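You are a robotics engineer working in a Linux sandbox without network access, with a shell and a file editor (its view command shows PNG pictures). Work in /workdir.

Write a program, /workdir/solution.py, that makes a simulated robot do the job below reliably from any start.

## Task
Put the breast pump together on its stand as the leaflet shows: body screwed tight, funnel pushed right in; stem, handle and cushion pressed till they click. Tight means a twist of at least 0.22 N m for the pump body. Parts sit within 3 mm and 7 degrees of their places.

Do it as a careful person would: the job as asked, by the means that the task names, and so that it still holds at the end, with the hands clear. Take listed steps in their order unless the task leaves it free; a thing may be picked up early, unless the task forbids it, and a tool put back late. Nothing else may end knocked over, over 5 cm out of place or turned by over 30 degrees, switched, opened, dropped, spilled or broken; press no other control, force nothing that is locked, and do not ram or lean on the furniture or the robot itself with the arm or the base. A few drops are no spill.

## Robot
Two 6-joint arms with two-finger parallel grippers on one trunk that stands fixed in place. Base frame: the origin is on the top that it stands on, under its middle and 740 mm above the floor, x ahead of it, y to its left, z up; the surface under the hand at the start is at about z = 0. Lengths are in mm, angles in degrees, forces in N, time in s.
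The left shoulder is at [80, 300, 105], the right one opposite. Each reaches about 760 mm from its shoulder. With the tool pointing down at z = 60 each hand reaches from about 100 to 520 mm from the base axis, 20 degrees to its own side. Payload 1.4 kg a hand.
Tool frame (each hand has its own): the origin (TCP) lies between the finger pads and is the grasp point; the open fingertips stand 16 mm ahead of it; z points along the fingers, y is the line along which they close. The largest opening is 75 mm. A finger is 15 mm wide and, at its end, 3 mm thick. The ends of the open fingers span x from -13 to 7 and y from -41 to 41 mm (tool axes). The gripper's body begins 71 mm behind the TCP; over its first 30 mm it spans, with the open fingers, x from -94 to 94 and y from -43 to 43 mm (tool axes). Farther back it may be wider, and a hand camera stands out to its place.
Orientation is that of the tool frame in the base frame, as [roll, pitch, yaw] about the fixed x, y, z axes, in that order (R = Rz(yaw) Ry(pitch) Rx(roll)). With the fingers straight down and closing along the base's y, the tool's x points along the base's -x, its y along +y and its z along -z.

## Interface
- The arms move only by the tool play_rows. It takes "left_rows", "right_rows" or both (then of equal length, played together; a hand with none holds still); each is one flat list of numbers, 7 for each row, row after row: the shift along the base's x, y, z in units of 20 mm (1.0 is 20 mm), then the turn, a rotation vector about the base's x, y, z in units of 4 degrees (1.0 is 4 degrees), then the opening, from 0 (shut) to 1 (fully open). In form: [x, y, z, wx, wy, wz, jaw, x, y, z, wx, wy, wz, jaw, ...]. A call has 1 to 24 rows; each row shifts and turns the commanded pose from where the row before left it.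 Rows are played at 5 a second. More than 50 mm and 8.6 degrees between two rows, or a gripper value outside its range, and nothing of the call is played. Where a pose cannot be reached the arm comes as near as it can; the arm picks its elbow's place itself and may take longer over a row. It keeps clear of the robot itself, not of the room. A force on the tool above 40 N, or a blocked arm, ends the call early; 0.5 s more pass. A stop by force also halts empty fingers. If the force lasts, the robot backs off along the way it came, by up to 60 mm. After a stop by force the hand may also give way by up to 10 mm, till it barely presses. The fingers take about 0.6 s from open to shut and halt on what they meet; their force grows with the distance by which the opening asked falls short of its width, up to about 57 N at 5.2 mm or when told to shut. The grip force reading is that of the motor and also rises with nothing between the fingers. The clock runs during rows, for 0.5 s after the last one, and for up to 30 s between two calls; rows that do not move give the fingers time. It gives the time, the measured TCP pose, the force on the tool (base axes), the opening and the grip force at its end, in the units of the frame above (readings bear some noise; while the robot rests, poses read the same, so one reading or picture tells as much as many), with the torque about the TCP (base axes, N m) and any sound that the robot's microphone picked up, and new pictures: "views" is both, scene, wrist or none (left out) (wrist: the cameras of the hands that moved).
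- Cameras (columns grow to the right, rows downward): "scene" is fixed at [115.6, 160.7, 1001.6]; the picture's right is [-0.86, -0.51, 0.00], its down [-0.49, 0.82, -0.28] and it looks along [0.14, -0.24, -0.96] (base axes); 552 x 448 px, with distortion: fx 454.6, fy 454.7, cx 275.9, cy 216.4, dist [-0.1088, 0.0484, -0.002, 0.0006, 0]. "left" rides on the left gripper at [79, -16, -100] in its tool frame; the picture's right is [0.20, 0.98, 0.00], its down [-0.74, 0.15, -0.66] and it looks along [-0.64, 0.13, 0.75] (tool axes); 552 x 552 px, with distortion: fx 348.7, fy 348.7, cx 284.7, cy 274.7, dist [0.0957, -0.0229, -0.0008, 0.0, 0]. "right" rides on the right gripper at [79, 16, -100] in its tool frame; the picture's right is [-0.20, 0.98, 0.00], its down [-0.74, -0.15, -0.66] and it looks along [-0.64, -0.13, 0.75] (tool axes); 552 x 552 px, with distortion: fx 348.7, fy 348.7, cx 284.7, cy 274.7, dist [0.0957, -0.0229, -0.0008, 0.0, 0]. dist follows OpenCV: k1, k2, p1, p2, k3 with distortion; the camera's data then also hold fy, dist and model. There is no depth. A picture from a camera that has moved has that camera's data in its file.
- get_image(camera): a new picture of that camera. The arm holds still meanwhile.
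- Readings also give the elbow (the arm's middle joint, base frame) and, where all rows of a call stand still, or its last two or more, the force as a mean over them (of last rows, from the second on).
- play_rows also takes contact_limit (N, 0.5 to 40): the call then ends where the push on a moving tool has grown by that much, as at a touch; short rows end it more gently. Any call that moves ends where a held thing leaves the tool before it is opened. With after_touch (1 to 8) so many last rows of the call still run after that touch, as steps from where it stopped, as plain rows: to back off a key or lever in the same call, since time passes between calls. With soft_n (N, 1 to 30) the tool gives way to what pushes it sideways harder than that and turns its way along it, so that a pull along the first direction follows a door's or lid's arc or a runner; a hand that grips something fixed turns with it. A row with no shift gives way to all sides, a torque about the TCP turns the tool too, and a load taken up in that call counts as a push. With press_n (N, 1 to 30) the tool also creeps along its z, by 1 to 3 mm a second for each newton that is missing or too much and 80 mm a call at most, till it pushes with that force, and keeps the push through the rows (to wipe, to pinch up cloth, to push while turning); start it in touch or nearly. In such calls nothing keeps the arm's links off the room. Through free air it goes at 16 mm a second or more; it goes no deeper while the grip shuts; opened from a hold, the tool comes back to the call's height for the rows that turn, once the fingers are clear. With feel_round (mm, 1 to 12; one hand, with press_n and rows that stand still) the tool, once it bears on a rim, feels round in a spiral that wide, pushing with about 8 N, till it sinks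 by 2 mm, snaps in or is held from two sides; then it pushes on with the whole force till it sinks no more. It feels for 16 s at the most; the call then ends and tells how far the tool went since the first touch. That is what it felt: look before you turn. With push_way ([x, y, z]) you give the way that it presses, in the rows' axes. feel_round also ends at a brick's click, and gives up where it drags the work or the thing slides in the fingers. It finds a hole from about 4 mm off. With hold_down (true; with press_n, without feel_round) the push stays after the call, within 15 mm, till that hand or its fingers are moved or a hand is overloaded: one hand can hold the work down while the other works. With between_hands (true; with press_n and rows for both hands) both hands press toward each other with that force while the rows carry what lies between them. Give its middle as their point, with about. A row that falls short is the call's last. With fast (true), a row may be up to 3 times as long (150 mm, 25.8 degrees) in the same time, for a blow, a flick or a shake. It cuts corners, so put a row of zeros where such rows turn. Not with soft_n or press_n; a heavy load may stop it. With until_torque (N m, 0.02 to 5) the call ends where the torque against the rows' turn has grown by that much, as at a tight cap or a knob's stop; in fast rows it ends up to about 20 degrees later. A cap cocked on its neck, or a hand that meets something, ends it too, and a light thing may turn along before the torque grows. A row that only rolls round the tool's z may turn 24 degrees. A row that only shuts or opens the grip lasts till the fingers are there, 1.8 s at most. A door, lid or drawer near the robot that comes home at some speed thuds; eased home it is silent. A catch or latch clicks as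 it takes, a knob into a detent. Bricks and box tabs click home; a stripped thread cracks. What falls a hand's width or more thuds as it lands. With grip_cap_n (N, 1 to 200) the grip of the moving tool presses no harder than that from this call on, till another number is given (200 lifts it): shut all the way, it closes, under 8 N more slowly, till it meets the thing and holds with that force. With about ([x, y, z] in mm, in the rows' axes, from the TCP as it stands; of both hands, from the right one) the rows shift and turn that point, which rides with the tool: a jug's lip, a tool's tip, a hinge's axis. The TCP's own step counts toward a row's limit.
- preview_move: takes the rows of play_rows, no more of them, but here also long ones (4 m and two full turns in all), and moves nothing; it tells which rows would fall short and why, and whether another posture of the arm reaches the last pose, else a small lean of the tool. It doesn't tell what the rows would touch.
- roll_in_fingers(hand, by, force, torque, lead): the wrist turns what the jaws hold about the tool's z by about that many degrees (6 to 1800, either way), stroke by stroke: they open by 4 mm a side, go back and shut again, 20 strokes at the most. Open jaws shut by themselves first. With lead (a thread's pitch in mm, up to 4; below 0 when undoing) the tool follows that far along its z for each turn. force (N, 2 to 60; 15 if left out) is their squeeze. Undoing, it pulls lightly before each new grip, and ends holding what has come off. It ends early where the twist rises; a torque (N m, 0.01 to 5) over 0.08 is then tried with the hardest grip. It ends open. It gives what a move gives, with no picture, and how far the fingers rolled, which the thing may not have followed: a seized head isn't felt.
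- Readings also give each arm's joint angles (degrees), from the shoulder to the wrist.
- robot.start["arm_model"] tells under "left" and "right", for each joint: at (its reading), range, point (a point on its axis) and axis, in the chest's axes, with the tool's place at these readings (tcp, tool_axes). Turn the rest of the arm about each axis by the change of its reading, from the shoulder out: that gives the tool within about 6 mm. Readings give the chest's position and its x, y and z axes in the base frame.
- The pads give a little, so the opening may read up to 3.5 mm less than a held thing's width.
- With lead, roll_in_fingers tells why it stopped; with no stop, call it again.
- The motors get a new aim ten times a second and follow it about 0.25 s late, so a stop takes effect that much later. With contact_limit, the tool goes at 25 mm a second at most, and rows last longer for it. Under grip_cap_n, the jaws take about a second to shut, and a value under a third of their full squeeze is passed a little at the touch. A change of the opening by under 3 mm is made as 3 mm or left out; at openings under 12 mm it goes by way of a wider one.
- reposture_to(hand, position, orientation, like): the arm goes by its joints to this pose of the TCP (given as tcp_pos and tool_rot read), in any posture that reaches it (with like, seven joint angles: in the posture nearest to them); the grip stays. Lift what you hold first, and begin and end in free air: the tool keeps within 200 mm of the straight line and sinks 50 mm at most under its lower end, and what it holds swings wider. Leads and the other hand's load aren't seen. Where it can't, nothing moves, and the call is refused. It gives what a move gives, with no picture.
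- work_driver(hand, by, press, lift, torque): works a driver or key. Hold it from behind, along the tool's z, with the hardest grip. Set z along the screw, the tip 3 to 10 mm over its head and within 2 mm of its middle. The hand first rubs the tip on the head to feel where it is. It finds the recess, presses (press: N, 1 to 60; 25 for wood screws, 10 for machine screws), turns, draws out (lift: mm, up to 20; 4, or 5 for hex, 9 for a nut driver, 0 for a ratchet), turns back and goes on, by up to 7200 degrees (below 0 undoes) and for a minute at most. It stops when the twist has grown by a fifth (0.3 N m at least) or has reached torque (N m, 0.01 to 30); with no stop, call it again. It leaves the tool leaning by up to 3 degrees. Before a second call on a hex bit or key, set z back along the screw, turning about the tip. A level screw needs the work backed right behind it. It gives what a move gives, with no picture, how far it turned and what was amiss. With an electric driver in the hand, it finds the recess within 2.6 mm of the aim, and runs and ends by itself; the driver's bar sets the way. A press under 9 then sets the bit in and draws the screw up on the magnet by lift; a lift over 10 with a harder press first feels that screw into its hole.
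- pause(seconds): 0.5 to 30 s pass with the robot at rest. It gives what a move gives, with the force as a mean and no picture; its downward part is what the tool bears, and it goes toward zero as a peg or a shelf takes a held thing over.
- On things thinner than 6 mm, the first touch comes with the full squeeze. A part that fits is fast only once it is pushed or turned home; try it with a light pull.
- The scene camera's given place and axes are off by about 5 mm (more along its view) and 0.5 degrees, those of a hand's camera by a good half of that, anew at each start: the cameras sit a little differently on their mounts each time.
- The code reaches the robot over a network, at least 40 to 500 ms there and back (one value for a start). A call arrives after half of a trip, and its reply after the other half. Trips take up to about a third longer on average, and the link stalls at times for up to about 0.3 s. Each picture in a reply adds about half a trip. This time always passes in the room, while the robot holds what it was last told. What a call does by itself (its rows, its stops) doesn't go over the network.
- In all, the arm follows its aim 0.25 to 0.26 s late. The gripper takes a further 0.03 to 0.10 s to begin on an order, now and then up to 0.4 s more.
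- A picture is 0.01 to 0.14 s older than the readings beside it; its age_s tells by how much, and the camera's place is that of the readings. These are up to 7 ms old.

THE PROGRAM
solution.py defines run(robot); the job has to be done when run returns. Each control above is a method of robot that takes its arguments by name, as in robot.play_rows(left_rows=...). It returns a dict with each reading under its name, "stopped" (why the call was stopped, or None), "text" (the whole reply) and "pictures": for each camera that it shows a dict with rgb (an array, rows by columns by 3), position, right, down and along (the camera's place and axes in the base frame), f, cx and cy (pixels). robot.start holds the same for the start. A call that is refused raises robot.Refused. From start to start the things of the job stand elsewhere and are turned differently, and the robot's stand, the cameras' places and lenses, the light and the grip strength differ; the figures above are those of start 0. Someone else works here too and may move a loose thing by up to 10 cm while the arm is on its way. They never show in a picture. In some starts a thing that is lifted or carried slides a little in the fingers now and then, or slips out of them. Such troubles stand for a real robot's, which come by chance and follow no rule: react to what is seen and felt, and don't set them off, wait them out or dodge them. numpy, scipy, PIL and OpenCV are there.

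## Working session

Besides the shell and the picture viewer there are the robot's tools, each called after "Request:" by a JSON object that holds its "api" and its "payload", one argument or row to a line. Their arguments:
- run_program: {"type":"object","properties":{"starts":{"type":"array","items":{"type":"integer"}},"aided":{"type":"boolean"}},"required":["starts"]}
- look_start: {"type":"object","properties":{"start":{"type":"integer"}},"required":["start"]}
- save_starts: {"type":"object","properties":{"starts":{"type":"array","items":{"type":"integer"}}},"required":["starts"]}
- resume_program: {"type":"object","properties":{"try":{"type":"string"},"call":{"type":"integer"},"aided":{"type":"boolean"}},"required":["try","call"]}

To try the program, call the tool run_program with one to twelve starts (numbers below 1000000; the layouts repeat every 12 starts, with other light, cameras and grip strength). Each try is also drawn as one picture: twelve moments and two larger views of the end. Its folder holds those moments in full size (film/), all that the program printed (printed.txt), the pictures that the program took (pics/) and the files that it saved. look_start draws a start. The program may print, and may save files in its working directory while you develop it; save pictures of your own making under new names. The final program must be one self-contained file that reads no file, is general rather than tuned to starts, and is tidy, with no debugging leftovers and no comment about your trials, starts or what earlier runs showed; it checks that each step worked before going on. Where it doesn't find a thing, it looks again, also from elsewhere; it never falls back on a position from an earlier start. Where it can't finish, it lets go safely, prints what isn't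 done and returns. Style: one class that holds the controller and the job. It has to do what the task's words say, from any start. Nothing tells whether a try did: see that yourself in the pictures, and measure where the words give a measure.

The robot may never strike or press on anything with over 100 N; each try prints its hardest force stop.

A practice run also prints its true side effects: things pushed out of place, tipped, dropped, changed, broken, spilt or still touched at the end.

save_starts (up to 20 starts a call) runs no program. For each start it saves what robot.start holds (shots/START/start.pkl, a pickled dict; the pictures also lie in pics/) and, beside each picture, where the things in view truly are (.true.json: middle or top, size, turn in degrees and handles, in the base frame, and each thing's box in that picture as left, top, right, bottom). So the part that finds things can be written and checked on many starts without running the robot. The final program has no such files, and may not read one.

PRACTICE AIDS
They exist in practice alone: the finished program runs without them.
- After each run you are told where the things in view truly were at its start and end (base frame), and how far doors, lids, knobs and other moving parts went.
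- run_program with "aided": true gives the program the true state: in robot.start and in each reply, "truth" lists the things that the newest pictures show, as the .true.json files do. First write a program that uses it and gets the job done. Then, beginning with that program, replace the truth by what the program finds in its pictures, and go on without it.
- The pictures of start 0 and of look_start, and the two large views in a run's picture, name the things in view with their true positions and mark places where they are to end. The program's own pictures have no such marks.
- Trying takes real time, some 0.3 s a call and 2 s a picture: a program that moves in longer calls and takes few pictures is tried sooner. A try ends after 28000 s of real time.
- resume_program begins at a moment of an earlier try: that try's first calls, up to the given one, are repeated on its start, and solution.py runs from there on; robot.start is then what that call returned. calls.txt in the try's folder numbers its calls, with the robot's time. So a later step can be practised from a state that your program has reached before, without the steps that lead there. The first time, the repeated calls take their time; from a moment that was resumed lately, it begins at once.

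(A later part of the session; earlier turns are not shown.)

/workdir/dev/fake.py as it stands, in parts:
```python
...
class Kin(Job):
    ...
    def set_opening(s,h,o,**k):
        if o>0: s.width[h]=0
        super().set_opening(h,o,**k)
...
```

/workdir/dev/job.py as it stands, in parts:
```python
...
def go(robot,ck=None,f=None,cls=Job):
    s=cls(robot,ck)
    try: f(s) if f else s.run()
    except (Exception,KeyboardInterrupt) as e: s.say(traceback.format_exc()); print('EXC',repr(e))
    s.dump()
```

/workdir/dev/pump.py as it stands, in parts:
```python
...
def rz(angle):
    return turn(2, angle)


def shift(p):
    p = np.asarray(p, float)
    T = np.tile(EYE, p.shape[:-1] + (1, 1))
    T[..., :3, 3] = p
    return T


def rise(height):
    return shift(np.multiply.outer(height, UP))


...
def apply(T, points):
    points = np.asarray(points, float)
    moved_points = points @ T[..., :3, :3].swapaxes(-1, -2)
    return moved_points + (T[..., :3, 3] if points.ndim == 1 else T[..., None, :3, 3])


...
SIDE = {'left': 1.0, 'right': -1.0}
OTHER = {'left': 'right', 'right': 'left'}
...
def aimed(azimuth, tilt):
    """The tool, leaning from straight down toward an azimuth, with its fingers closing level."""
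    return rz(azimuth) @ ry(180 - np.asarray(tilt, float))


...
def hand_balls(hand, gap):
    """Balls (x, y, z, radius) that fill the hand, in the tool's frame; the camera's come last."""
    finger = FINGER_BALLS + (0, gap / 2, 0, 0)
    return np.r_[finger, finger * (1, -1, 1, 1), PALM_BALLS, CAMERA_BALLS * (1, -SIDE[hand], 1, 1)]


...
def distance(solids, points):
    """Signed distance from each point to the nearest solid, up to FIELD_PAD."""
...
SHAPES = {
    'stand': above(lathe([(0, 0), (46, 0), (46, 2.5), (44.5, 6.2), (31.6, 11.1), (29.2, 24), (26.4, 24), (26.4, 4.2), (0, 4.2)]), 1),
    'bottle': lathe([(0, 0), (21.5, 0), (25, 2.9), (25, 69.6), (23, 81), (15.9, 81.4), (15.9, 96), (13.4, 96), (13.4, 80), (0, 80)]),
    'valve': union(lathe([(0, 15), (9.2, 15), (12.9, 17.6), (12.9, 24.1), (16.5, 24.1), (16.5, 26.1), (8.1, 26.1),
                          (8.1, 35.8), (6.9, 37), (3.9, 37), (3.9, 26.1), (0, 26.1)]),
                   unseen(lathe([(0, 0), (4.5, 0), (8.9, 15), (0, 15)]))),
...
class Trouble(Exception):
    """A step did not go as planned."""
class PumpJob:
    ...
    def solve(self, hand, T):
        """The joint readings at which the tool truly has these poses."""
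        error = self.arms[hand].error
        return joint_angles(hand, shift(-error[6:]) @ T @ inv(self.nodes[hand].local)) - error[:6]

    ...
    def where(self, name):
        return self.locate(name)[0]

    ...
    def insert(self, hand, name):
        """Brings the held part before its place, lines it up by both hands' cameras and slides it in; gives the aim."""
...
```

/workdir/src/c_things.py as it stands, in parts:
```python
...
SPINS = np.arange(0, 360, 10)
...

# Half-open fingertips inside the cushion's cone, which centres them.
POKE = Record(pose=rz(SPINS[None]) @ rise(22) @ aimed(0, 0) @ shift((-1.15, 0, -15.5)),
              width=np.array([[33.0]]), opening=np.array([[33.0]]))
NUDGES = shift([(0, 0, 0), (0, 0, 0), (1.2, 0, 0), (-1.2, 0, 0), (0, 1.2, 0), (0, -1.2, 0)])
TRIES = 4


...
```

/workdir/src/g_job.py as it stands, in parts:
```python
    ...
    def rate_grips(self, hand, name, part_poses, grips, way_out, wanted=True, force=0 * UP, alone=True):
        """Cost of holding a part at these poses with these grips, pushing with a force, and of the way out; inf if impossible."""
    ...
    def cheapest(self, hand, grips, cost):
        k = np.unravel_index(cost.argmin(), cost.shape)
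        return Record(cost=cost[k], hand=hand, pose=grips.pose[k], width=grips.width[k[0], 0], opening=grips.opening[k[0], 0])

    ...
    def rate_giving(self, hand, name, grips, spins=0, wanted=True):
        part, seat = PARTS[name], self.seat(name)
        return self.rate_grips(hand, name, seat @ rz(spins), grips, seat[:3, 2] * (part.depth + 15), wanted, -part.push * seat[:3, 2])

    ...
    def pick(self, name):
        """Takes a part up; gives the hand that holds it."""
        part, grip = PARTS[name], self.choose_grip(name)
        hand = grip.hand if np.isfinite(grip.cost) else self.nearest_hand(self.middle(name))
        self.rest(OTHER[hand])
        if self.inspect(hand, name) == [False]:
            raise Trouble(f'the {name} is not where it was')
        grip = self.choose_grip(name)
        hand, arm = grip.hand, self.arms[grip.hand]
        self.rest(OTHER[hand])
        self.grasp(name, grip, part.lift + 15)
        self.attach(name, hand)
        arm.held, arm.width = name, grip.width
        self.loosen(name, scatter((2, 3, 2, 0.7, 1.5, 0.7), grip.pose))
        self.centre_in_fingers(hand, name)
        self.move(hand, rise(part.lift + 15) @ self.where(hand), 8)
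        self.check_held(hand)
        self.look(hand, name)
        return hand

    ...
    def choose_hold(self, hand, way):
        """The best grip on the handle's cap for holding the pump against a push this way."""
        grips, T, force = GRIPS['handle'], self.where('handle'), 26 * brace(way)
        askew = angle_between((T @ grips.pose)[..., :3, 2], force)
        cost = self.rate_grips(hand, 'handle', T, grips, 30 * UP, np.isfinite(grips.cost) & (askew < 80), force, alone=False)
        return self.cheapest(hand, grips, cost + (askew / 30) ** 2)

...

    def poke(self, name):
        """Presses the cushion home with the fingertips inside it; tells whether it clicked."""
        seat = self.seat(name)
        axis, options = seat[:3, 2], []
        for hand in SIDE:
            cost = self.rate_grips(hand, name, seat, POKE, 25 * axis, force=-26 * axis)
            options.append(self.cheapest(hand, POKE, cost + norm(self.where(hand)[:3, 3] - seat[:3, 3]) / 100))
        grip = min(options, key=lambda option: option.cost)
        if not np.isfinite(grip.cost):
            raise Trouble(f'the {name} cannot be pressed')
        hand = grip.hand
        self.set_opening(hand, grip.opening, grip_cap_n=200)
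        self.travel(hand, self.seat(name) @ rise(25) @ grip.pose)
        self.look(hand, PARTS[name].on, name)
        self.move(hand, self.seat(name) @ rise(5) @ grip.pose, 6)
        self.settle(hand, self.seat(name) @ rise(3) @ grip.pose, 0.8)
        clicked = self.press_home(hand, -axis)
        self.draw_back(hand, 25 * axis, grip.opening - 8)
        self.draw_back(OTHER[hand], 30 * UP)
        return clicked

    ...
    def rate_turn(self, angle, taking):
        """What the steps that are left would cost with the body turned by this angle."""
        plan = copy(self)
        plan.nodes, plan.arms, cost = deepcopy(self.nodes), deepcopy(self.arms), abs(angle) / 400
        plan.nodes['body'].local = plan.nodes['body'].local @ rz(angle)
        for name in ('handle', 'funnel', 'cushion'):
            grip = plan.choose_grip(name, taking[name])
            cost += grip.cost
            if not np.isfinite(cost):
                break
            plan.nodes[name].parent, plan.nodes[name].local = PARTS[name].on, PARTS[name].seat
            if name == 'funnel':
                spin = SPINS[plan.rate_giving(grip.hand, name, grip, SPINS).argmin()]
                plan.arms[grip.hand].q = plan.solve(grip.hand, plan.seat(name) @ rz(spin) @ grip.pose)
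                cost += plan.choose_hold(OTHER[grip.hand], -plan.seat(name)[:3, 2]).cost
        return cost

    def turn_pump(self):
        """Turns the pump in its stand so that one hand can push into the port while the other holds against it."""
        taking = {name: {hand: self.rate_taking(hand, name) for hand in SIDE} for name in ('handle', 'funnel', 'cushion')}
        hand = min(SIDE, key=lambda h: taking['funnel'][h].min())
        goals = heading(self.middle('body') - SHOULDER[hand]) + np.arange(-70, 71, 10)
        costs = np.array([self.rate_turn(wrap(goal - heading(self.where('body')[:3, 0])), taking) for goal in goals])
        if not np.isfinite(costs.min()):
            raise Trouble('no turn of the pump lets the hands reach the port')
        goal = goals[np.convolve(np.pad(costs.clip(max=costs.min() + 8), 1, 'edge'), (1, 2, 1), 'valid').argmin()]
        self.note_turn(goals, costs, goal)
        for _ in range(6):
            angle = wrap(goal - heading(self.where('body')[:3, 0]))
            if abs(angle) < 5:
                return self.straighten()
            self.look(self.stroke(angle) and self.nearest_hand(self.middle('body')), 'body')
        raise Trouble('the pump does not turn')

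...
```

```bash
cd /workdir; cat dev/harness.py dev/job.py dev/fake.py dev/build.sh dev/lg.sh dev/fits.py dev/crop2.py solution.py
```

```text
import sys, pickle, time, os, traceback
sys.path.insert(0,'/workdir/dev')
import pump
from pump import *
np.set_printoptions(precision=1,suppress=True,linewidth=200)
NAME={'stand':'pump stand','bottle':'milk collecting bottle','body':'pump body','valve':'duckbill valve','diaphragm':'pump diaphragm','stem':'pull stem','funnel':'pump funnel','cushion':'funnel cushion','handle':'pump handle','grey tray':'grey drying tray','blue tray':'blue drying tray','leaflet':'breast pump leaflet'}
MID={'stand':(0,0,12),'bottle':(0,0,48),'body':(-10.8,0,47),'valve':(0,0,18.5),'diaphragm':(0,0,15),'stem':(0,0,16.5),'funnel':(0,0,35),'cushion':(0,0,14.5),'handle':(22.5,0,-30),'grey tray':(0,0,15.5),'blue tray':(0,0,53),'leaflet':(0,0,132.5)}
def truth_of(L,name):
    for t in L.get('truth',[]) or []:
        if t['name']==NAME[name]: return t
def truepose(t,name):
    c=np.array(t['centre'],float); c[2]=t['foot_top_z'][0]+t['size'][2]/2
    return shift(c)@rz(t['yaw'])@shift(-np.array(MID[name]))
def draw(view,items,size=300,pad=15):
    ls=[outline(view,s,C,cv,step=1.5) for s,C,cv in items]
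    px=np.concatenate([l.pixels for l in ls])
    if not len(px): return np.zeros((50,50,3),np.uint8)
    lo=np.maximum(px.min(0)-pad,0).astype(int); hi=(px.max(0)+pad).astype(int)
    crop=view.rgb[lo[1]:hi[1],lo[0]:hi[0]]; z=size/max(crop.shape[:2])
    im=cv2.resize(crop,None,fx=z,fy=z,interpolation=cv2.INTER_CUBIC)
    for j,l in enumerate(ls):
        for p in ((l.pixels-lo+.5)*z-.5).round().astype(int):
            if 0<=p[1]<im.shape[0] and 0<=p[0]<im.shape[1]: im[p[1],p[0]]=[(255,0,0),(0,0,255),(0,200,0)][j%3]
    return np.ascontiguousarray(im[::-1,::-1]) if view.rgb.shape[0]==552 else im
def tile(ims,path,width=1500):
    rows=[[]]; w=0
    for im in ims:
        if w+im.shape[1]>width and rows[-1]: rows.append([]); w=0
        rows[-1].append(im); w+=im.shape[1]
    W=max(sum(i.shape[1] for i in r) for r in rows); out=np.zeros((sum(max(i.shape[0] for i in r) for r in rows),W,3),np.uint8); y=0
    for r in rows:
        x=0
        for i in r: out[y:y+i.shape[0],x:x+i.shape[1]]=i; x+=i.shape[1]
        y+=max(i.shape[0] for i in r)
    cv2.imwrite(path,out[...,::-1])
_mv=pump.make_view
def make_view(p):
    v=_mv(p); v.rgb=np.asarray(p['rgb']); return v
pump.make_view=make_view
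class Dev(PumpJob):
    verbose=False
    def __init__(s,robot,ck=None):
        s.n=0; s.last=robot.start; s.out=open('log.txt','w',buffering=1); s.calls=[('start',{},s.strip(robot.start))]; s.truth={}
        s.note(robot.start); os.makedirs('fits',exist_ok=True)
        if ck: s.__dict__.update(pickle.load(open(ck,'rb'))); s.robot=robot
        else: super().__init__(robot)
    def strip(s,L): return {k:({c:{a:b for a,b in p.items() if a!='rgb'} for c,p in v.items()} if k=='pictures' else v) for k,v in L.items()}
    def note(s,L):
        for n in NAME:
            t=truth_of(L,n)
            if t: s.truth[n]=t
    def say(s,*a): print(f'[{s.n}]',*a,file=s.out)
    def ck(s,tag=''):
        pickle.dump({k:v for k,v in s.__dict__.items() if k not in('robot','out','last','calls')},open(f'ck{s.n}.pkl','wb')); s.say('CHECKPOINT',tag,'cpu',round(time.process_time()))
    def dump(s): pickle.dump(s.calls,open('calls.pkl','wb'))
    def call(s,control,**a):
        s.n+=1; L=s.last=super().call(control,**a); s.calls.append((control,a,s.strip(L))); s.note(L)
        extra=[l for l in L['text'].split('\n') if l.strip() and not l.startswith(('time','left_','right_','chest','left joints','right joints'))] if control!='get_image' else []
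        if extra or L['stopped']: s.say('  !',control,L['stopped'],extra)
        return L
    def tr(s,name):
        t=truth_of(s.last,name)
        if not t: return ''
        T=s.where(name); return f"true {t['centre']} z{t['foot_top_z']} t{t['tilt']} y{t['yaw']:.0f} err {apply(T,MID[name])-t['centre']} t{angle_between(T[:3,2],UP):.1f} y{heading(T[:3,0]):.0f}"
    def brief(s,name):
        t=truth_of(s.last,name)
        return f"e{apply(s.where(name),MID[name])-t['centre']} t{t['tilt']}" if t else ''
    def fit(s,view,name,*a,**k):
        C=s.relative(name,view.camera)[0]; f=super().fit(view,name,*a,**k)
        if f is None: s.say('   ',view.camera[:5],name,'hidden'); return f
        s.say('   ',view.camera[:5],name,f'q{f.quality:.2f} s{f.shown:.2f} sur{f.surprise:.0f}',to_vector(inv(C)@f.pose),s.brief(name))
        im=draw(view,[(s.shape(name),f.pose,s.cover(view,name))]); cv2.putText(im,f'{s.n} {name[:5]} {f.quality:.2f}',(2,12),0,.45,(255,255,0)); cv2.imwrite(f'fits/{s.n:03d}_{name.replace(" ","")}.png',im[...,::-1])
        return f
    def take_in(s,view,name,fit):
        super().take_in(view,name,fit); t=s.tr(name)
        if t and s.verbose: s.say('        ',t)
    def seed(s):
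        for n,t in s.truth.items():
            loose=(.15,.15,5 if n in('body','handle','grey tray','blue tray','leaflet') else .5,4,4,.5)
            s.put(n,None,truepose(t,n),scatter(loose))
from harness import *
class Job(Dev):
    aided_survey=True
    def rec(s,h,T,F,holder=None,H=None):
        a=s.arms[h]; s.say(f'F{F}','F',a.force,[float(x) for x in a.torque],'off',(s.where(h)-T)[:3,3],to_vector(s.where(h)@inv(T))[:3],'gap',a.gap,*(['| H',s.arms[holder].force,(s.where(holder)-H)[:3,3]] if holder else []))
    def rec_in(s,h,name,goal): s.say('in',name,goal,np.array(s.offset(name)),'F',s.arms[h].force,'gap',s.arms[h].gap)
    def note_turn(s,goals,costs,goal): s.say('TURN',goals.round(),costs,round(goal))
    def note_place(s,name,*a): s.say('PLACE',name,a[0],np.array(a[1:]),s.tr(name))
    def note_trouble(s,t): s.say('TROUBLE',t,[(f.name,f.lineno) for f in traceback.extract_tb(t.__traceback__)][1:]); print('trouble:',t)
    def note_step(s,label): s.show(); s.done=getattr(s,'done',[])+[label]; s.ck(label)
    def show(s,*names):
        if 'truth' not in s.robot.start: return
        s.call('get_image',camera='scene')
        s.say('   TRUE',*[f"{n} {t['centre']} t{t['tilt']} y{t['yaw']:.0f} |" for n in names or ['stand']+s.seated for t in [truth_of(s.last,n)] if t])
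    def grasp(s,name,grip,height):
        s.say('GRASP',name,grip.hand,f'cost {grip.cost:.1f} lean {angle_between(grip.pose[:3,2],-UP):.0f}',getattr(grip,'angle',''))
        try: super().grasp(name,grip,height)
        finally: s.say('   gap',s.arms[grip.hand].gap)
    def survey(s):
        if not s.aided_survey: return super().survey()
        first='stand' not in s.nodes
        if first: s.seed()
        for h in SIDE: s.rest(h)
        s.call('get_image',camera='scene'); new=[]
        for n,t in s.truth.items():
            if n in s.seated or n in s.nodes and s.nodes[n].parent in SIDE: continue
            if truth_of(s.last,n) and (n not in s.nodes or not s.nodes[n].known or norm(apply(s.where(n),MID[n])-t['centre'])>6):
                if t['tilt']>30: s.say('LYING',n,t); raise KeyboardInterrupt('lying '+n)
                s.put(n,None,truepose(t,n),scatter((2,2,5,4,4,.5)))
        s.look('scene',*[n for n in s.things() if n!='leaflet'])
        for n in s.things():
            for tr in('grey tray','blue tray'):
                if n in PARTS and s.nodes[n].parent is None and (np.abs(s.relative(n,tr)[0][:2,3])<(100,110)).all(): s.attach(n,tr)
def go(robot,ck=None,f=None,cls=Job):
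    s=cls(robot,ck)
    try: f(s) if f else s.run()
    except (Exception,KeyboardInterrupt) as e: s.say(traceback.format_exc()); print('EXC',repr(e))
    s.dump()
import sys,json,os; sys.path.insert(0,'/workdir/dev')
from job import *
class Fake:
    class Refused(Exception): pass
    def __init__(s,n):
        s.start=pickle.load(open(f'/workdir/shots/{n}/start.pkl','rb')); s.L={k:v for k,v in s.start.items()}; s.rows=0
        th={}
        for c in('left','right','scene'):
            for t in json.load(open(f'/workdir/shots/{n}/pics/000_{c}.true.json'))['things']: th[t['name']]=t
        s.start['truth']=s.L['truth']=list(th.values()); s.L.update(text='',stopped=None)
        s.T={h:shift(s.start[h+'_tcp_pos']) for h in SIDE}
        for h in SIDE: s.T[h][:3,:3]=Rotation.from_euler('xyz',s.start[h+'_tool_rot'],degrees=True).as_matrix()
    def get_image(s,camera): return s.L
    def play_rows(s,**a):
        for h in SIDE:
            if h+'_rows' in a:
                for r in np.reshape(a[h+'_rows'],(-1,7)):
                    assert norm(r[:3])<2.5 and norm(r[3:6])<2.15
                    s.T[h][:3,3]+=20*r[:3]; s.T[h][:3,:3]=Rotation.from_rotvec(4*r[3:6],degrees=True).as_matrix()@s.T[h][:3,:3]; s.rows+=1
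                s.L[h+'_finger_gap']=max(r[6]*75,s.job.width.get(h,0))
                s.L[h+'_tcp_pos']=s.T[h][:3,3].copy(); s.L[h+'_tool_rot']=Rotation.from_matrix(s.T[h][:3,:3]).as_euler('xyz',degrees=True)
        return dict(s.L)
class Kin(Job):
    width={}; total=0
    def say(s,*a):
        if a[0] in('GRASP','TURN','TROUBLE') or 'Traceback' in str(a[0]): print(*a,file=s.out)
    def ck(s,*a): pass
    def calibrate_mount(s,*a): pass
    def look(s,c,*names): s.n+=1; s.pics=getattr(s,'pics',0)+1; return [True]*len(names)
    def grasp(s,name,grip,h): s.width[grip.hand]=grip.width; super().grasp(name,grip,h)
    def set_opening(s,h,o,**k):
        if o>0: s.width[h]=0
        super().set_opening(h,o,**k)
    def bearing(s,h,T,way,f): return s.solve(h,T)
    def press(s,h,T,way,forces,holder=None): s.heard='snap'; s.n+=len(forces); return 24
    def tighten(s,h,T): s.total+=1; return s.total>1
    def check_place(s,h,name): s.nodes[name].local=PARTS[name].seat@rise(6*(name=='body'))@rz(heading((inv(PARTS[name].seat)@s.nodes[name].local)[:3,0]))
    def survey(s):
        if 'stand' in s.nodes: raise KeyboardInterrupt
        super().survey()
if __name__=='__main__':
    os.makedirs('/tmp/fake',exist_ok=True); os.chdir('/tmp/fake')
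    for n in sys.argv[1:]:
        r=Fake(n); s=r.job=Kin(r); s.out=open(f'/tmp/fake/{n}.txt','w',buffering=1); t=time.process_time()
        try: s.run()
        except (Exception,KeyboardInterrupt) as e: s.say(traceback.format_exc())
        print(n,'calls',s.n,'pics',s.pics,'rows',r.rows,'cpu',round(time.process_time()-t),getattr(s,'done',[])[-1:])
cd /workdir/src && cat [a-z]_*.py > /workdir/dev/pump.py
# usage: lg.sh run from to [grep -v pattern]
awk -v a=$2 -v b=$3 '{ if (match($0,/^\[[0-9]+\]/)) n=substr($0,2,RLENGTH-2)+0; if (n>=a && n<=b) print }' /workdir/runs/$1*/log.txt | grep -v -E "${4:-hidden}" | sed -E 's/ +/ /g; s/\[ /[/g; s/\.0\b//g' | cut -c1-${W:-200}
import sys,glob,cv2; sys.path.insert(0,'/workdir/dev')
from harness import tile
run=glob.glob(f'/workdir/runs/{sys.argv[1]}*')[0]; lo,hi=int(sys.argv[2]),int(sys.argv[3]); names=sys.argv[4:]
fs=[f for f in sorted(glob.glob(run+'/fits/*.png')) if lo<=int(f.split('/')[-1].split('_')[0])<=hi and (not names or any(n in f.split('/')[-1] for n in names))]
tile([cv2.imread(f)[...,::-1] for f in fs[:24]],'/workdir/pics/m.png',1500); print(len(fs))
import sys,cv2,glob; sys.path.insert(0,'/workdir/dev')
from harness import tile
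# usage: run  file:x0,y0,x1,y1 ...   (coordinates in the picture turned upright)
run=glob.glob(f'/workdir/runs/{sys.argv[1]}*')[0]; ims=[]
for a in sys.argv[2:]:
    f,*b=a.split(':'); im=cv2.imread(glob.glob(f'{run}/pics/{f}*.png')[0])[...,::-1]
    if im.shape[0]==552: im=im[::-1,::-1]
    if b: x0,y0,x1,y1=map(int,b[0].split(',')); im=im[y0:y1,x0:x1]
    z=375/max(im.shape[:2]); ims.append(cv2.resize(im,None,fx=z,fy=z,interpolation=cv2.INTER_CUBIC))
tile(ims,'/workdir/pics/m.png')
import sys; sys.path.insert(0,'/workdir/dev')
from exp import *
def f(s):
    h,o,name='right','left','funnel'
    H=s.where(o); T=s.where(h); F=s.where(name); way=-F[:3,2]
    def shot(): s.show('body',name)
    s.move(h,shift(-12*way)@T)
    s.follow(h,spun(shift(-12*way)@T,np.linspace(0,107,20),F)); T=spun(T,107,F); s.settle(h,shift(-12*way)@T); shot()
    for d in (8,5,3,1,0):
        s.follow(h,[shift(-d*way)@T]); s.rec(h,T,-d,o,H); shot()
    for force in (5,12,18,23,26):
        q=s.solve(o,H)
        s.play({h:[s.bearing(h,T,way,force)]*4,o:[q+joint_give(o,q,H[:3,3],0.8*force*H[:3,2])]*4}); s.rec(h,T,force,o,H)
    shot()
    s.ease_off({h:T,o:H}); shot(); s.ck()
    for d in (3,6,9):
        s.follow(h,[shift(-d*way)@T]); s.rec(h,T,-d,o,H); shot()
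def run(robot): go(robot,f,'/workdir/runs/021_start0/ck571.pkl')
```

```bash
cd /workdir/dev && sh build.sh && cat > /tmp/t.py <<'E'
import sys; sys.path.insert(0,'/workdir/dev')
from pump import *
for gap in (25,33,40):
  for lean in range(-21,57,7):
    T=aimed(0,lean)@shift((-1.15,0,-15.5))
    b=hand_balls('left',gap)
    for h in np.arange(40,5,-.25):
        P=apply(rise(h)@T,b[:,:3]); d=distance(SHAPES['cushion'].solids,P)-b[:,3]
        if d.min()<0: break
    print(gap,lean,h,b[d.argmin()].round(1),P[d.argmin()].round(1))
E
python3 /tmp/t.py; for n in 3 6; do cat /tmp/fake/$n.txt | tail -22 | cut -c1-250; done
```

```text
25 -21 25.75 [-14.4  15.1   4.    2.3] [18.6 15.1 30.9]
25 -14 23.5 [-14.4  15.1   4.    2.3] [17.9 15.1 30.9]
25 -7 20.75 [-14.4  15.1   4.    2.3] [16.8 15.1 30.3]
25 0 17.5 [-14.4  15.1   4.    2.3] [15.6 15.1 29. ]
25 7 15.25 [ 4.9 13.9 14.2  1.5] [-3.9 13.9 16.1]
25 14 15.75 [ 4.9 13.9 14.2  1.5] [-3.9 13.9 16.1]
25 21 16.0 [ 4.9 13.9 14.2  1.5] [-3.9 13.9 15.9]
25 28 16.5 [ 4.9 13.9 14.2  1.5] [-3.9 13.9 15.9]
25 35 17.0 [ 4.9 13.9 14.2  1.5] [-3.8 13.9 15.9]
25 42 17.5 [ 4.9 13.9 14.2  1.5] [-3.6 13.9 16. ]
25 49 20.0 [ 3.4 16.  -4.   2.8] [-16.2  16.   31.1]
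25 56 22.5 [ 3.4 16.  -4.   2.8] [-17.4  16.   31.5]
33 -21 27.75 [-11.3  18.7   7.5   2. ] [14.5 18.7 30.8]
33 -14 26.0 [-11.3  18.7   7.5   2. ] [14.  18.7 30.7]
33 -7 23.75 [-11.3  18.7   7.5   2. ] [13.3 18.7 30.2]
33 0 21.75 [-11.3  18.7   7.5   2. ] [12.5 18.7 29.8]
33 7 21.25 [ 4.9 17.9 14.2  1.5] [-3.9 17.9 22.1]
33 14 21.75 [ 4.9 17.9 14.2  1.5] [-3.9 17.9 22.1]
33 21 22.0 [ 4.9 17.9 14.2  1.5] [-3.9 17.9 21.9]
33 28 22.5 [ 4.9 17.9 14.2  1.5] [-3.9 17.9 21.9]
33 35 23.0 [ 4.9 17.9 14.2  1.5] [-3.8 17.9 21.9]
33 42 23.5 [ 4.9 17.9 14.2  1.5] [-3.6 17.9 22. ]
33 49 24.0 [ 4.9 17.9 14.2  1.5] [-3.4 17.9 22. ]
33 56 25.0 [ 3.9 19.1  4.   2.3] [-11.   19.1  29.2]
40 -21 29.5 [-7.6 21.8 11.   1.7] [ 9.7 21.8 30.6]
40 -14 28.25 [-7.6 21.8 11.   1.7] [ 9.5 21.8 30.5]
40 -7 27.0 [-4.1 21.4 14.2  1.5] [ 5.4 21.4 27.6]
40 0 26.5 [-4.1 21.4 14.2  1.5] [ 5.3 21.4 27.8]
40 7 26.75 [ 4.9 21.4 14.2  1.5] [-3.9 21.4 27.6]
40 14 27.25 [ 4.9 21.4 14.2  1.5] [-3.9 21.4 27.6]
40 21 27.5 [ 4.9 21.4 14.2  1.5] [-3.9 21.4 27.4]
40 28 28.0 [ 4.9 21.4 14.2  1.5] [-3.9 21.4 27.4]
40 35 28.5 [ 4.9 21.4 14.2  1.5] [-3.8 21.4 27.4]
40 42 29.0 [ 4.9 21.4 14.2  1.5] [-3.6 21.4 27.5]
40 49 29.5 [ 4.9 21.4 14.2  1.5] [-3.4 21.4 27.5]
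40 56 29.75 [ 4.9 21.4 14.2  1.5] [-3.2 21.4 27.4]
pump.Trouble: the cushion cannot be pressed

During handling of the above exception, another exception occurred:

Traceback (most recent call last):
  File "/workdir/dev/fake.py", line 45, in <module>
    try: s.run()
         ~~~~~^^
  File "/workdir/dev/pump.py", line 1476, in run
    self.attempt(*steps[0][1:])
    ~~~~~~~~~~~~^^^^^^^^^^^^^^^
  File "/workdir/dev/pump.py", line 1466, in attempt
    self.recover()
    ~~~~~~~~~~~~^^
  File "/workdir/dev/pump.py", line 1456, in recover
    self.survey()
    ~~~~~~~~~~~^^
  File "/workdir/dev/fake.py", line 39, in survey
    if 'stand' in s.nodes: raise KeyboardInterrupt
                           ^^^^^^^^^^^^^^^^^^^^^^^
KeyboardInterrupt

pump.Trouble: the cushion cannot be pressed

During handling of the above exception, another exception occurred:

Traceback (most recent call last):
  File "/workdir/dev/fake.py", line 45, in <module>
    try: s.run()
         ~~~~~^^
  File "/workdir/dev/pump.py", line 1476, in run
    self.attempt(*steps[0][1:])
    ~~~~~~~~~~~~^^^^^^^^^^^^^^^
  File "/workdir/dev/pump.py", line 1466, in attempt
    self.recover()
    ~~~~~~~~~~~~^^
  File "/workdir/dev/pump.py", line 1456, in recover
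    self.survey()
    ~~~~~~~~~~~^^
  File "/workdir/dev/fake.py", line 39, in survey
    if 'stand' in s.nodes: raise KeyboardInterrupt
                           ^^^^^^^^^^^^^^^^^^^^^^^
KeyboardInterrupt
```

```bash
cd /workdir && python3 - <<'E'
import re
p='src/c_things.py'; s=open(p).read()
old=s[s.index("\n\n# Half-open fingertips"):s.index("NUDGES")]
new='''
# Half-open fingertips inside the cushion's cone, which centres them.
POKE_LEANS = np.arange(0, 43, 7)[:, None]
POKE = Record(pose=rz(SPINS) @ shift((-3.9, 0, 22)) @ aimed(0, POKE_LEANS) @ shift((-4.9, 0, -14.2)),
              cost=((POKE_LEANS - 14) / 25) ** 2, width=33.0 + 0 * POKE_LEANS, opening=33.0 + 0 * POKE_LEANS)
'''
s=s.replace(old,new); open(p,'w').write(s)
p='src/g_job.py'; s=open(p).read()
old=s[s.index("    def poke(self, name):"):s.index("        hand = grip.hand\n        self.set_opening(hand, grip.opening, grip_cap_n=200)")]
new='''    def choose_poke(self):
        seat, options = self.seat('cushion'), []
        for hand in SIDE:
            cost = POKE.cost + self.rate_grips(hand, 'cushion', seat, POKE, 25 * seat[:3, 2], force=-26 * seat[:3, 2])
            options.append(self.cheapest(hand, POKE, cost))
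        return min(options, key=lambda option: option.cost + norm(self.where(option.hand)[:3, 3] - seat[:3, 3]) / 100)

    def poke(self, name):
        """Presses the cushion home with the fingertips inside it; tells whether it clicked."""
        axis, grip = self.seat(name)[:3, 2], self.choose_poke()
        if not np.isfinite(grip.cost):
            raise Trouble(f'the {name} cannot be pressed')
'''
s=s.replace(old,new)
old=s[s.index("            if name == 'funnel':\n                spin"):s.index("    def turn_pump(self):")]
new='''            if name == 'funnel':
                spin = SPINS[plan.rate_giving(grip.hand, name, grip, SPINS).argmin()]
                cost += plan.rate_hold(grip.hand, plan.seat(name) @ rz(spin) @ grip.pose)
        else:
            grip = plan.choose_poke()
            cost += grip.cost + (plan.rate_hold(grip.hand, plan.seat('cushion') @ grip.pose) if np.isfinite(grip.cost) else 0)
        return cost

    def rate_hold(self, hand, T):
        self.arms[hand].q = self.solve(hand, T)
        return self.choose_hold(OTHER[hand], -self.seat('funnel')[:3, 2]).cost

'''
s=s.replace(old,new); open(p,'w').write(s)
E
cd dev && sh build.sh && (python3 fake.py 0 1 2 3 4 5 & python3 fake.py 6 7 8 9 10 11; wait); for n in 0 1 2 3 4 5 6 7 8 9 10 11; do grep TURN /tmp/fake/$n.txt | sed -E 's/ +/ /g' | cut -c1-260; done
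```

```text
0 calls 370 pics 104 rows 1609 cpu 13 ['pump upright']
1 calls 386 pics 107 rows 1773 cpu 12 ['pump upright']
2 calls 384 pics 107 rows 1709 cpu 12 ['pump upright']
3 calls 386 pics 107 rows 1810 cpu 11 ['pump upright']
4 calls 381 pics 107 rows 1672 cpu 14 ['pump upright']
5 calls 388 pics 107 rows 1806 cpu 13 ['pump upright']
6 calls 382 pics 104 rows 1783 cpu 14 ['pump upright']
7 calls 382 pics 107 rows 1688 cpu 11 ['pump upright']
8 calls 383 pics 107 rows 1758 cpu 13 ['pump upright']
9 calls 376 pics 104 rows 1685 cpu 13 ['pump upright']
10 calls 382 pics 107 rows 1712 cpu 13 ['pump upright']
11 calls 389 pics 107 rows 1723 cpu 12 ['pump upright']
TURN [-33. -23. -13. -3. 7. 17. 27. 37. 47. 57. 67. 77. 87. 97. 107.] [ inf inf inf inf inf inf inf 8.7 8.3 8.2 8.3 8.6 9.6 14.7 inf] 57
TURN [-27. -17. -7. 3. 13. 23. 33. 43. 53. 63. 73. 83. 93. 103. 113.] [ inf inf inf inf inf inf 9.1 7.7 7.7 7.7 7.8 8.1 8.6 12.9 inf] 53
TURN [-29. -19. -9. 1. 11. 21. 31. 41. 51. 61. 71. 81. 91. 101. 111.] [ inf inf inf inf inf inf 9.5 8. 7.9 8. 8.1 8.7 12.8 inf inf] 51
TURN [-14. -4. 6. 16. 26. 36. 46. 56. 66. 76. 86. 96. 106. 116. 126.] [ inf inf inf 13.6 11.4 9.1 7.9 inf 7.2 7. 7.1 7.5 7.9 8.7 10.4] 76
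TURN [ -8. 2. 12. 22. 32. 42. 52. 62. 72. 82. 92. 102. 112. 122. 132.] [ inf inf inf inf inf inf 10.6 9.6 11.1 16.4 inf inf inf inf inf] 62
TURN [-32. -22. -12. -2. 8. 18. 28. 38. 48. 58. 68. 78. 88. 98. 108.] [ inf inf inf inf inf inf inf 8.4 8. 7.8 8. 8.1 8.3 9.2 14.4] 58
TURN [-90. -80. -70. -60. -50. -40. -30. -20. -10. -0. 10. 20. 30. 40. 50.] [ 9.4 8.8 8.4 8.3 8.5 9.5 10.2 inf inf inf inf inf inf inf inf] -60
TURN [ -3. 7. 17. 27. 37. 47. 57. 67. 77. 87. 97. 107. 117. 127. 137.] [ inf inf inf inf 21.5 inf 11.4 10.9 11.7 inf inf inf inf inf inf] 67
TURN [-23. -13. -3. 7. 17. 27. 37. 47. 57. 67. 77. 87. 97. 107. 117.] [22.4 22.2 inf inf inf 9.9 8.6 7.5 7.7 7.8 7.9 8.3 12.6 inf inf] 57
TURN [-26. -16. -6. 4. 14. 24. 34. 44. 54. 64. 74. 84. 94. 104. 114.] [ inf 21.6 inf inf inf 10.2 8.9 7.7 7.8 7.8 7.9 8.2 12.5 inf inf] 54
TURN [-15. -5. 5. 15. 25. 35. 45. 55. 65. 75. 85. 95. 105. 115. 125.] [ inf inf inf inf inf inf inf 11.6 11.7 inf inf inf inf inf inf] 55
TURN [-15. -5. 5. 15. 25. 35. 45. 55. 65. 75. 85. 95. 105. 115. 125.] [ inf inf inf inf inf inf inf inf 11.8 13.1 inf inf inf inf inf] 65
```

```bash
cd /workdir && cat > solution.py <<'E'
import sys; sys.path.insert(0,'/workdir/dev')
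from job import *
def run(robot): go(robot)
E
```

```text
(no output)
```

Request:
{"api": "run_program", "payload": {
  "starts": [2,6,11],
  "aided": true
}}

```text
start 2: the program ran to its end; ended at 81 s after 58 calls; force stops 0; side effects: none; picture: runs/027_start2/film.png
truly, at the start (base frame, mm): pump stand middle [357.0, -36.0, 12.0], turned 11.0 degrees; milk collecting bottle middle [342.0, 235.0, 52.0], turned -93.0 degrees; duckbill valve middle [254.0, 161.0, 19.0], turned 124.0 degrees; pump diaphragm middle [222.0, -118.0, 15.0], turned 139.0 degrees; pump funnel middle [320.0, -228.0, 39.0], turned -91.0 degrees; pump body middle [337.0, 341.0, 51.0], turned -93.0 degrees; pull stem middle [242.0, -284.0, 21.0], turned -91.0 degrees; pump handle middle [382.0, -301.0, 56.0], turned -91.0 degrees; funnel cushion middle [306.0, -330.0, 19.0], turned -91.0 degrees; blue drying tray middle [314.0, -280.0, 53.0], turned -91.0 degrees; grey drying tray middle [290.0, 298.0, 16.0], turned -93.0 degrees; folded blue t-shirt middle [544.0, 394.0, 30.0], turned 91.0 degrees; yellow whale t-shirt middle [554.0, -397.0, 33.0], its own corners (two of the hem, then the upper outer ends) [[642.0, -362.0, 13.0], [560.0, -357.0, 2.0], [477.0, -329.0, 4.0], [589.0, -489.0, 1.0]], the middle of its top edge [473.0, -435.0, 6.0], 21% lying open; folded grey t-shirt middle [548.0, 401.0, 10.0], turned 89.0 degrees; breast pump leaflet middle [583.0, -30.0, 133.0], turned -87.0 degrees
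truly, at the end (base frame, mm): pump stand middle [357.0, -36.0, 12.0], turned 11.0 degrees; milk collecting bottle middle [357.0, -35.0, 53.0], turned -139.0 degrees; duckbill valve middle [242.0, 160.0, 11.0], turned 134.0 degrees; pump diaphragm middle [222.0, -118.0, 15.0], turned 139.0 degrees; pump funnel middle [320.0, -228.0, 39.0], turned -91.0 degrees; pump body middle [337.0, 341.0, 51.0], turned -93.0 degrees; pull stem middle [242.0, -284.0, 21.0], turned -91.0 degrees; pump handle middle [382.0, -301.0, 56.0], turned -91.0 degrees; funnel cushion middle [306.0, -330.0, 19.0], turned -91.0 degrees; grey drying tray middle [290.0, 298.0, 16.0], turned -93.0 degrees; blue drying tray middle [314.0, -280.0, 53.0], turned -91.0 degrees; folded blue t-shirt middle [544.0, 394.0, 30.0], turned 91.0 degrees; yellow whale t-shirt middle [554.0, -397.0, 33.0], its own corners (two of the hem, then the upper outer ends) [[642.0, -362.0, 13.0], [560.0, -357.0, 2.0], [477.0, -329.0, 4.0], [589.0, -489.0, 1.0]], the middle of its top edge [473.0, -435.0, 6.0], 21% lying open; folded grey t-shirt middle [548.0, 401.0, 10.0], turned 89.0 degrees
trouble: the fingers missed the valve
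EXC KeyboardInterrupt('lying valve')

start 6: the program ran to its end; ended at 761 s after 486 calls; force stops 1, the hardest at 40 N; side effects: none; picture: runs/027_start6/film.png
truly, at the start (base frame, mm): pump stand middle [307.0, 202.0, 12.0], turned -31.0 degrees; milk collecting bottle middle [305.0, 430.0, 52.0], turned -90.0 degrees; duckbill valve middle [102.0, 475.0, 19.0], turned -125.0 degrees; pump diaphragm middle [111.0, 12.0, 15.0], turned -24.0 degrees; pump funnel middle [268.0, -32.0, 39.0], turned -87.0 degrees; pump body middle [295.0, 535.0, 51.0], turned -90.0 degrees; pull stem middle [193.0, -93.0, 21.0], turned -87.0 degrees; pump handle middle [334.0, -101.0, 56.0], turned -87.0 degrees; funnel cushion middle [259.0, -135.0, 19.0], turned -87.0 degrees; breast pump leaflet middle [538.0, 221.0, 133.0], turned -91.0 degrees; yellow whale t-shirt middle [504.0, -197.0, 33.0], its own corners (two of the hem, then the upper outer ends) [[592.0, -162.0, 13.0], [510.0, -157.0, 2.0], [427.0, -129.0, 4.0], [539.0, -289.0, 1.0]], the middle of its top edge [423.0, -235.0, 6.0], 21% lying open; blue drying tray middle [265.0, -85.0, 53.0], turned -87.0 degrees; grey drying tray middle [250.0, 490.0, 16.0], turned -90.0 degrees; folded blue t-shirt middle [494.0, 594.0, 30.0], turned 91.0 degrees; folded grey t-shirt middle [498.0, 601.0, 10.0], turned 89.0 degrees
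truly, at the end (base frame, mm): pump stand middle [308.0, 204.0, 12.0], turned -31.0 degrees; milk collecting bottle middle [308.0, 204.0, 53.0], turned 26.0 degrees; pump funnel middle [282.0, 249.0, 164.0], turned 14.0 degrees; pump body middle [303.0, 213.0, 136.0], turned -61.0 degrees; pull stem middle [308.0, 204.0, 201.0], turned -41.0 degrees; pump handle middle [318.0, 185.0, 145.0], turned -61.0 degrees; funnel cushion middle [272.0, -128.0, 22.0], turned -88.0 degrees; grey drying tray middle [250.0, 490.0, 16.0], turned -90.0 degrees; blue drying tray middle [266.0, -85.0, 53.0], turned -88.0 degrees; breast pump leaflet middle [538.0, 221.0, 133.0], turned -91.0 degrees; yellow whale t-shirt middle [504.0, -197.0, 33.0], its own corners (two of the hem, then the upper outer ends) [[592.0, -162.0, 13.0], [510.0, -157.0, 2.0], [427.0, -129.0, 4.0], [539.0, -289.0, 1.0]], the middle of its top edge [423.0, -235.0, 6.0], 21% lying open; folded blue t-shirt middle [494.0, 594.0, 30.0], turned 91.0 degrees; folded grey t-shirt middle [498.0, 601.0, 10.0], turned 89.0 degrees
trouble: the bottle is not where it was
trouble: the cushion has slipped out of the fingers
EXC KeyboardInterrupt('lying cushion')

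start 11: the program ran to its end; ended at 119 s after 81 calls; force stops 0; side effects: none; picture: runs/027_start11/film.png
truly, at the start (base frame, mm): pump stand middle [415.0, 212.0, 12.0], turned 157.0 degrees; milk collecting bottle middle [405.0, 380.0, 52.0], turned -90.0 degrees; duckbill valve middle [299.0, 247.0, 19.0], turned -48.0 degrees; pump diaphragm middle [218.0, -12.0, 15.0], turned -143.0 degrees; pump funnel middle [359.0, -121.0, 39.0], turned -82.0 degrees; pump body middle [395.0, 485.0, 51.0], turned -90.0 degrees; pull stem middle [291.0, -188.0, 21.0], turned -82.0 degrees; pump handle middle [431.0, -184.0, 56.0], turned -82.0 degrees; funnel cushion middle [360.0, -224.0, 19.0], turned -82.0 degrees; blue drying tray middle [361.0, -173.0, 53.0], turned -82.0 degrees; grey drying tray middle [350.0, 440.0, 16.0], turned -90.0 degrees; yellow whale t-shirt middle [604.0, -247.0, 33.0], its own corners (two of the hem, then the upper outer ends) [[692.0, -212.0, 13.0], [610.0, -207.0, 2.0], [527.0, -179.0, 4.0], [639.0, -339.0, 1.0]], the middle of its top edge [523.0, -285.0, 6.0], 21% lying open; breast pump leaflet middle [622.0, 123.0, 133.0], turned -94.0 degrees; folded blue t-shirt middle [594.0, 544.0, 30.0], turned 91.0 degrees; folded grey t-shirt middle [598.0, 551.0, 10.0], turned 89.0 degrees
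truly, at the end (base frame, mm): pump stand middle [415.0, 212.0, 12.0], turned 157.0 degrees; milk collecting bottle middle [415.0, 211.0, 53.0], turned -123.0 degrees; duckbill valve middle [303.0, 258.0, 11.0], turned -82.0 degrees; pump diaphragm middle [218.0, -12.0, 15.0], turned -143.0 degrees; pump funnel middle [359.0, -121.0, 39.0], turned -82.0 degrees; pump body middle [395.0, 485.0, 51.0], turned -90.0 degrees; pull stem middle [291.0, -188.0, 21.0], turned -82.0 degrees; pump handle middle [431.0, -184.0, 56.0], turned -82.0 degrees; funnel cushion middle [360.0, -224.0, 19.0], turned -82.0 degrees; grey drying tray middle [350.0, 440.0, 16.0], turned -90.0 degrees; blue drying tray middle [361.0, -173.0, 53.0], turned -82.0 degrees; yellow whale t-shirt middle [604.0, -247.0, 33.0], its own corners (two of the hem, then the upper outer ends) [[692.0, -212.0, 13.0], [610.0, -207.0, 2.0], [527.0, -179.0, 4.0], [639.0, -339.0, 1.0]], the middle of its top edge [523.0, -285.0, 6.0], 21% lying open
trouble: the fingers missed the valve
EXC KeyboardInterrupt('lying valve')
```

```bash
cd /workdir; W=200 sh dev/lg.sh 027_start2 28 60; echo; W=200 sh dev/lg.sh 027_start11 50 82 | head -50
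```

```text
[28] right stand q0.72 s0.82 sur0 [0.2 -0.2 -0. -0.2 -0.3 0.2] e[0.2 -0.1 0.2] t0
[28] right bottle q0.57 s0.77 sur3 [-0.6 0.1 -0.2 -0.4 -0.6 -0.7] e[0.7 0.9 -0.2] t0
[34] left stand q0.70 s0.77 sur1 [-0.2 0.3 0. 0.2 0.8 0.1] e[0.2 -0.1 0.2] t0
[34] left bottle q0.62 s0.80 sur7 [0.4 -0. 0.3 0.7 -1.7 0.4] e[0.8 0.9 -0.3] t0
[35] right stand q0.71 s0.79 sur1 [0.2 -0.4 -0. 0.2 -0.2 0. ] e[0.4 0.5 0.2] t0
[35] right bottle q0.48 s0.50 sur1 [-0.6 0.2 0.2 0.3 -0.4 0.1] e[0.7 0.9 -0.3] t0
[35] right bottle q0.52 s0.50 sur0 [-1.7 1.4 -0.1 -2.2 -2. 0.7] e[0.7 0.9 -0.3] t0
[35] in bottle 11 [0.4 11.5 0.2] F [0.4 -1. 1.2] gap 47.2
[36] in bottle 0 [0.9 0.9 0.2] F [-0.2 -0.1 0.9] gap 47.2
[39] left stand q0.65 s0.60 sur4 [-0.1 0.3 0. -0. 0.3 1.3] e[0.5 0.4 0.2] t0
[39] left bottle q0.69 s0.82 sur1 [-0.1 -0.5 0.3 0.3 0.4 -1.1] e[1. 0.2 1.1] t0
[39] PLACE bottle True [0.9 0.1 0.2] true [357, -35, 53] z[5, 101] t0 y-139 err [1.1 0.2 0.4] t0.3 y-139
[40] TRUE stand [357, -36, 12] t0 y11 | bottle [357, -35, 53] t0 y-139 |
[40] CHECKPOINT bottle in place cpu 5
[43] right valve q0.66 s1.00 sur7 [-0.2 -0.6 -0.6 -0.3 -2.2 5.2] e[0.1 -0.1 -0.5] t0
[43] GRASP valve right cost 0.6 lean 21 
[45] right valve q0.61 s1.00 sur6 [-0.8 -0.3 -0.5 0.7 1.8 1.2] e[0.4 0.6 -0.4] t0
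[49] right valve q0.65 s1.00 sur10 [0.9 -1.5 0.3 -0.9 0.1 1.9] e[0.5 -0.4 -0.4] t0
[53] gap 24.8
[53] TROUBLE the fingers missed the valve [('mount', 1419), ('pick', 1106), ('grasp', 17), ('grasp', 1094)]
[58] LYING valve {'name': 'duckbill valve', 'centre': [242, 160, 11], 'size': [33, 33, 37], 'yaw': 134, 'tilt': 57, 'foot_top_z': [-14, 35]}
[58] Traceback (most recent call last):
 File "/workdir/dev/pump.py", line 1469, in attempt
 return step(*arguments)
 File "/workdir/dev/pump.py", line 1419, in mount
 hand = self.nodes[name].parent if self.nodes[name].parent in SIDE else self.pick(name)
 ~~~~~~~~~^^^^^^
 File "/workdir/dev/pump.py", line 1106, in pick
 self.grasp(name, grip, part.lift + 15)
 ~~~~~~~~~~^^^^^^^^^^^^^^^^^^^^^^^^^^^^
 File "/workdir/dev/job.py", line 17, in grasp
 try: super().grasp(name,grip,height)
 ~~~~~~~~~~~~~^^^^^^^^^^^^^^^^^^
 File "/workdir/dev/pump.py", line 1094, in grasp
 raise Trouble(f'the fingers missed the {name}')
pump.Trouble: the fingers missed the valve

During handling of the above exception, another exception occurred:

Traceback (most recent call last):
 File "/workdir/dev/job.py", line 36, in go
 try: f(s) if f else s.run()
 ~~~~~^^
 File "/workdir/dev/pump.py", line 1484, in run
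 self.attempt(*steps[0][1:])
 ~~~~~~~~~~~~^^^^^^^^^^^^^^^
 File "/workdir/dev/pump.py", line 1474, in attempt
 self.recover()
 ~~~~~~~~~~~~^^
 File "/workdir/dev/pump.py", line 1464, in recover
 self.survey()
 ~~~~~~~~~~~^^
 File "/workdir/dev/job.py", line 28, in survey
 if t['tilt']>30: s.say('LYING',n,t); raise KeyboardInterrupt('lying '+n)
 ^^^^^^^^^^^^^^^^^^^^^^^^^^^^^^^^^^^
KeyboardInterrupt: lying valve


[56] left stand q0.70 s0.74 sur2 [0.2 0.1 -0.1 0.2 0.8 0.7] e[0.3 0.3 -0.1] t0
[56] left bottle q0.66 s0.94 sur1 [0.1 -0. -0.4 -0.3 0.6 -0.3] e[0.6 -0. -0.3] t0
[57] right stand q0.75 s0.80 sur1 [-0.2 -0.1 0.1 -0. 0.2 0.3] e[0.4 -0.2 -0.1] t0
[57] right bottle q0.58 s0.76 sur0 [-0.1 -0. -0.1 -0.1 -0.4 0.1] e[0.6 -0. -0.4] t0
[60] left stand q0.70 s0.77 sur3 [0.1 0.2 -0. 0.3 1.5 0.4] e[0.3 -0.2 -0.1] t0
[60] left bottle q0.68 s0.80 sur0 [-0.1 -0. -0.2 -0.1 0.3 -0.2] e[-0.3 -1.4 -0.8] t0
[61] right stand q0.73 s0.78 sur1 [-0.1 -0.1 0.1 -0.1 -0.5 0.3] e[0. -1.2 -0.1] t0
[61] right bottle q0.57 s0.50 sur1 [-0.2 -0.3 -0.3 -0.5 -0.4 0.1] e[-0.3 -1.3 -0.8] t0
[61] in bottle 11 [0.5 11.3 0.1] F [-0.9 0.8 1.1] gap 48.2
[62] in bottle 0 [1.2 0.8 0.2] F [1. 0.3 0.4] gap 48.2
[65] left stand q0.64 s0.62 sur5 [0.2 0. 0. 0.8 0.1 1.5] e[0.2 -1. -0.1] t0
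[65] left bottle q0.68 s0.81 sur0 [0.2 -0.2 0.4 -0.7 0. -0.3] e[-0.1 -1.1 0.7] t0
[65] PLACE bottle True [0.5 0.6 0.3] true [415, 211, 53] z[5, 101] t0 y-123 err [-0.1 -0.4 0.6] t0.3 y-123
[66] TRUE stand [415, 212, 12] t0 y157 | bottle [415, 211, 53] t0 y-123 |
[66] CHECKPOINT bottle in place cpu 6
[70] left valve q0.66 s1.00 sur2 [-0.2 0.2 0. 0.1 -0.2 -1.5] e[0.8 0.1 -0.5] t0
[70] GRASP valve left cost 0.6 lean 21 
[72] left valve q0.68 s1.00 sur3 [-0.1 0.3 0.3 1.5 0.4 -1.3] e[0.3 0.1 -0.6] t0
[75] left valve q0.61 s1.00 sur3 [-0.2 -0. -0. 1.1 1.3 -1.4] e[0.5 -0.3 -0.6] t0
[77] gap 19.8
[77] TROUBLE the fingers missed the valve [('mount', 1419), ('pick', 1106), ('grasp', 17), ('grasp', 1094)]
[81] LYING valve {'name': 'duckbill valve', 'centre': [303, 258, 11], 'size': [33, 33, 37], 'yaw': -82, 'tilt': 59, 'foot_top_z': [-15, 37]}
[81] Traceback (most recent call last):
 File "/workdir/dev/pump.py", line 1469, in attempt
 return step(*arguments)
 File "/workdir/dev/pump.py", line 1419, in mount
 hand = self.nodes[name].parent if self.nodes[name].parent in SIDE else self.pick(name)
 ~~~~~~~~~^^^^^^
 File "/workdir/dev/pump.py", line 1106, in pick
 self.grasp(name, grip, part.lift + 15)
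 ~~~~~~~~~~^^^^^^^^^^^^^^^^^^^^^^^^^^^^
 File "/workdir/dev/job.py", line 17, in grasp
 try: super().grasp(name,grip,height)
 ~~~~~~~~~~~~~^^^^^^^^^^^^^^^^^^
 File "/workdir/dev/pump.py", line 1094, in grasp
 raise Trouble(f'the fingers missed the {name}')
pump.Trouble: the fingers missed the valve

During handling of the above exception, another exception occurred:

Traceback (most recent call last):
 File "/workdir/dev/job.py", line 36, in go
 try: f(s) if f else s.run()
 ~~~~~^^
 File "/workdir/dev/pump.py", line 1484, in run
 self.attempt(*steps[0][1:])
 ~~~~~~~~~~~~^^^^^^^^^^^^^^^
 File "/workdir/dev/pump.py", line 1474, in attempt
 self.recover()
 ~~~~~~~~~~~~^^
```

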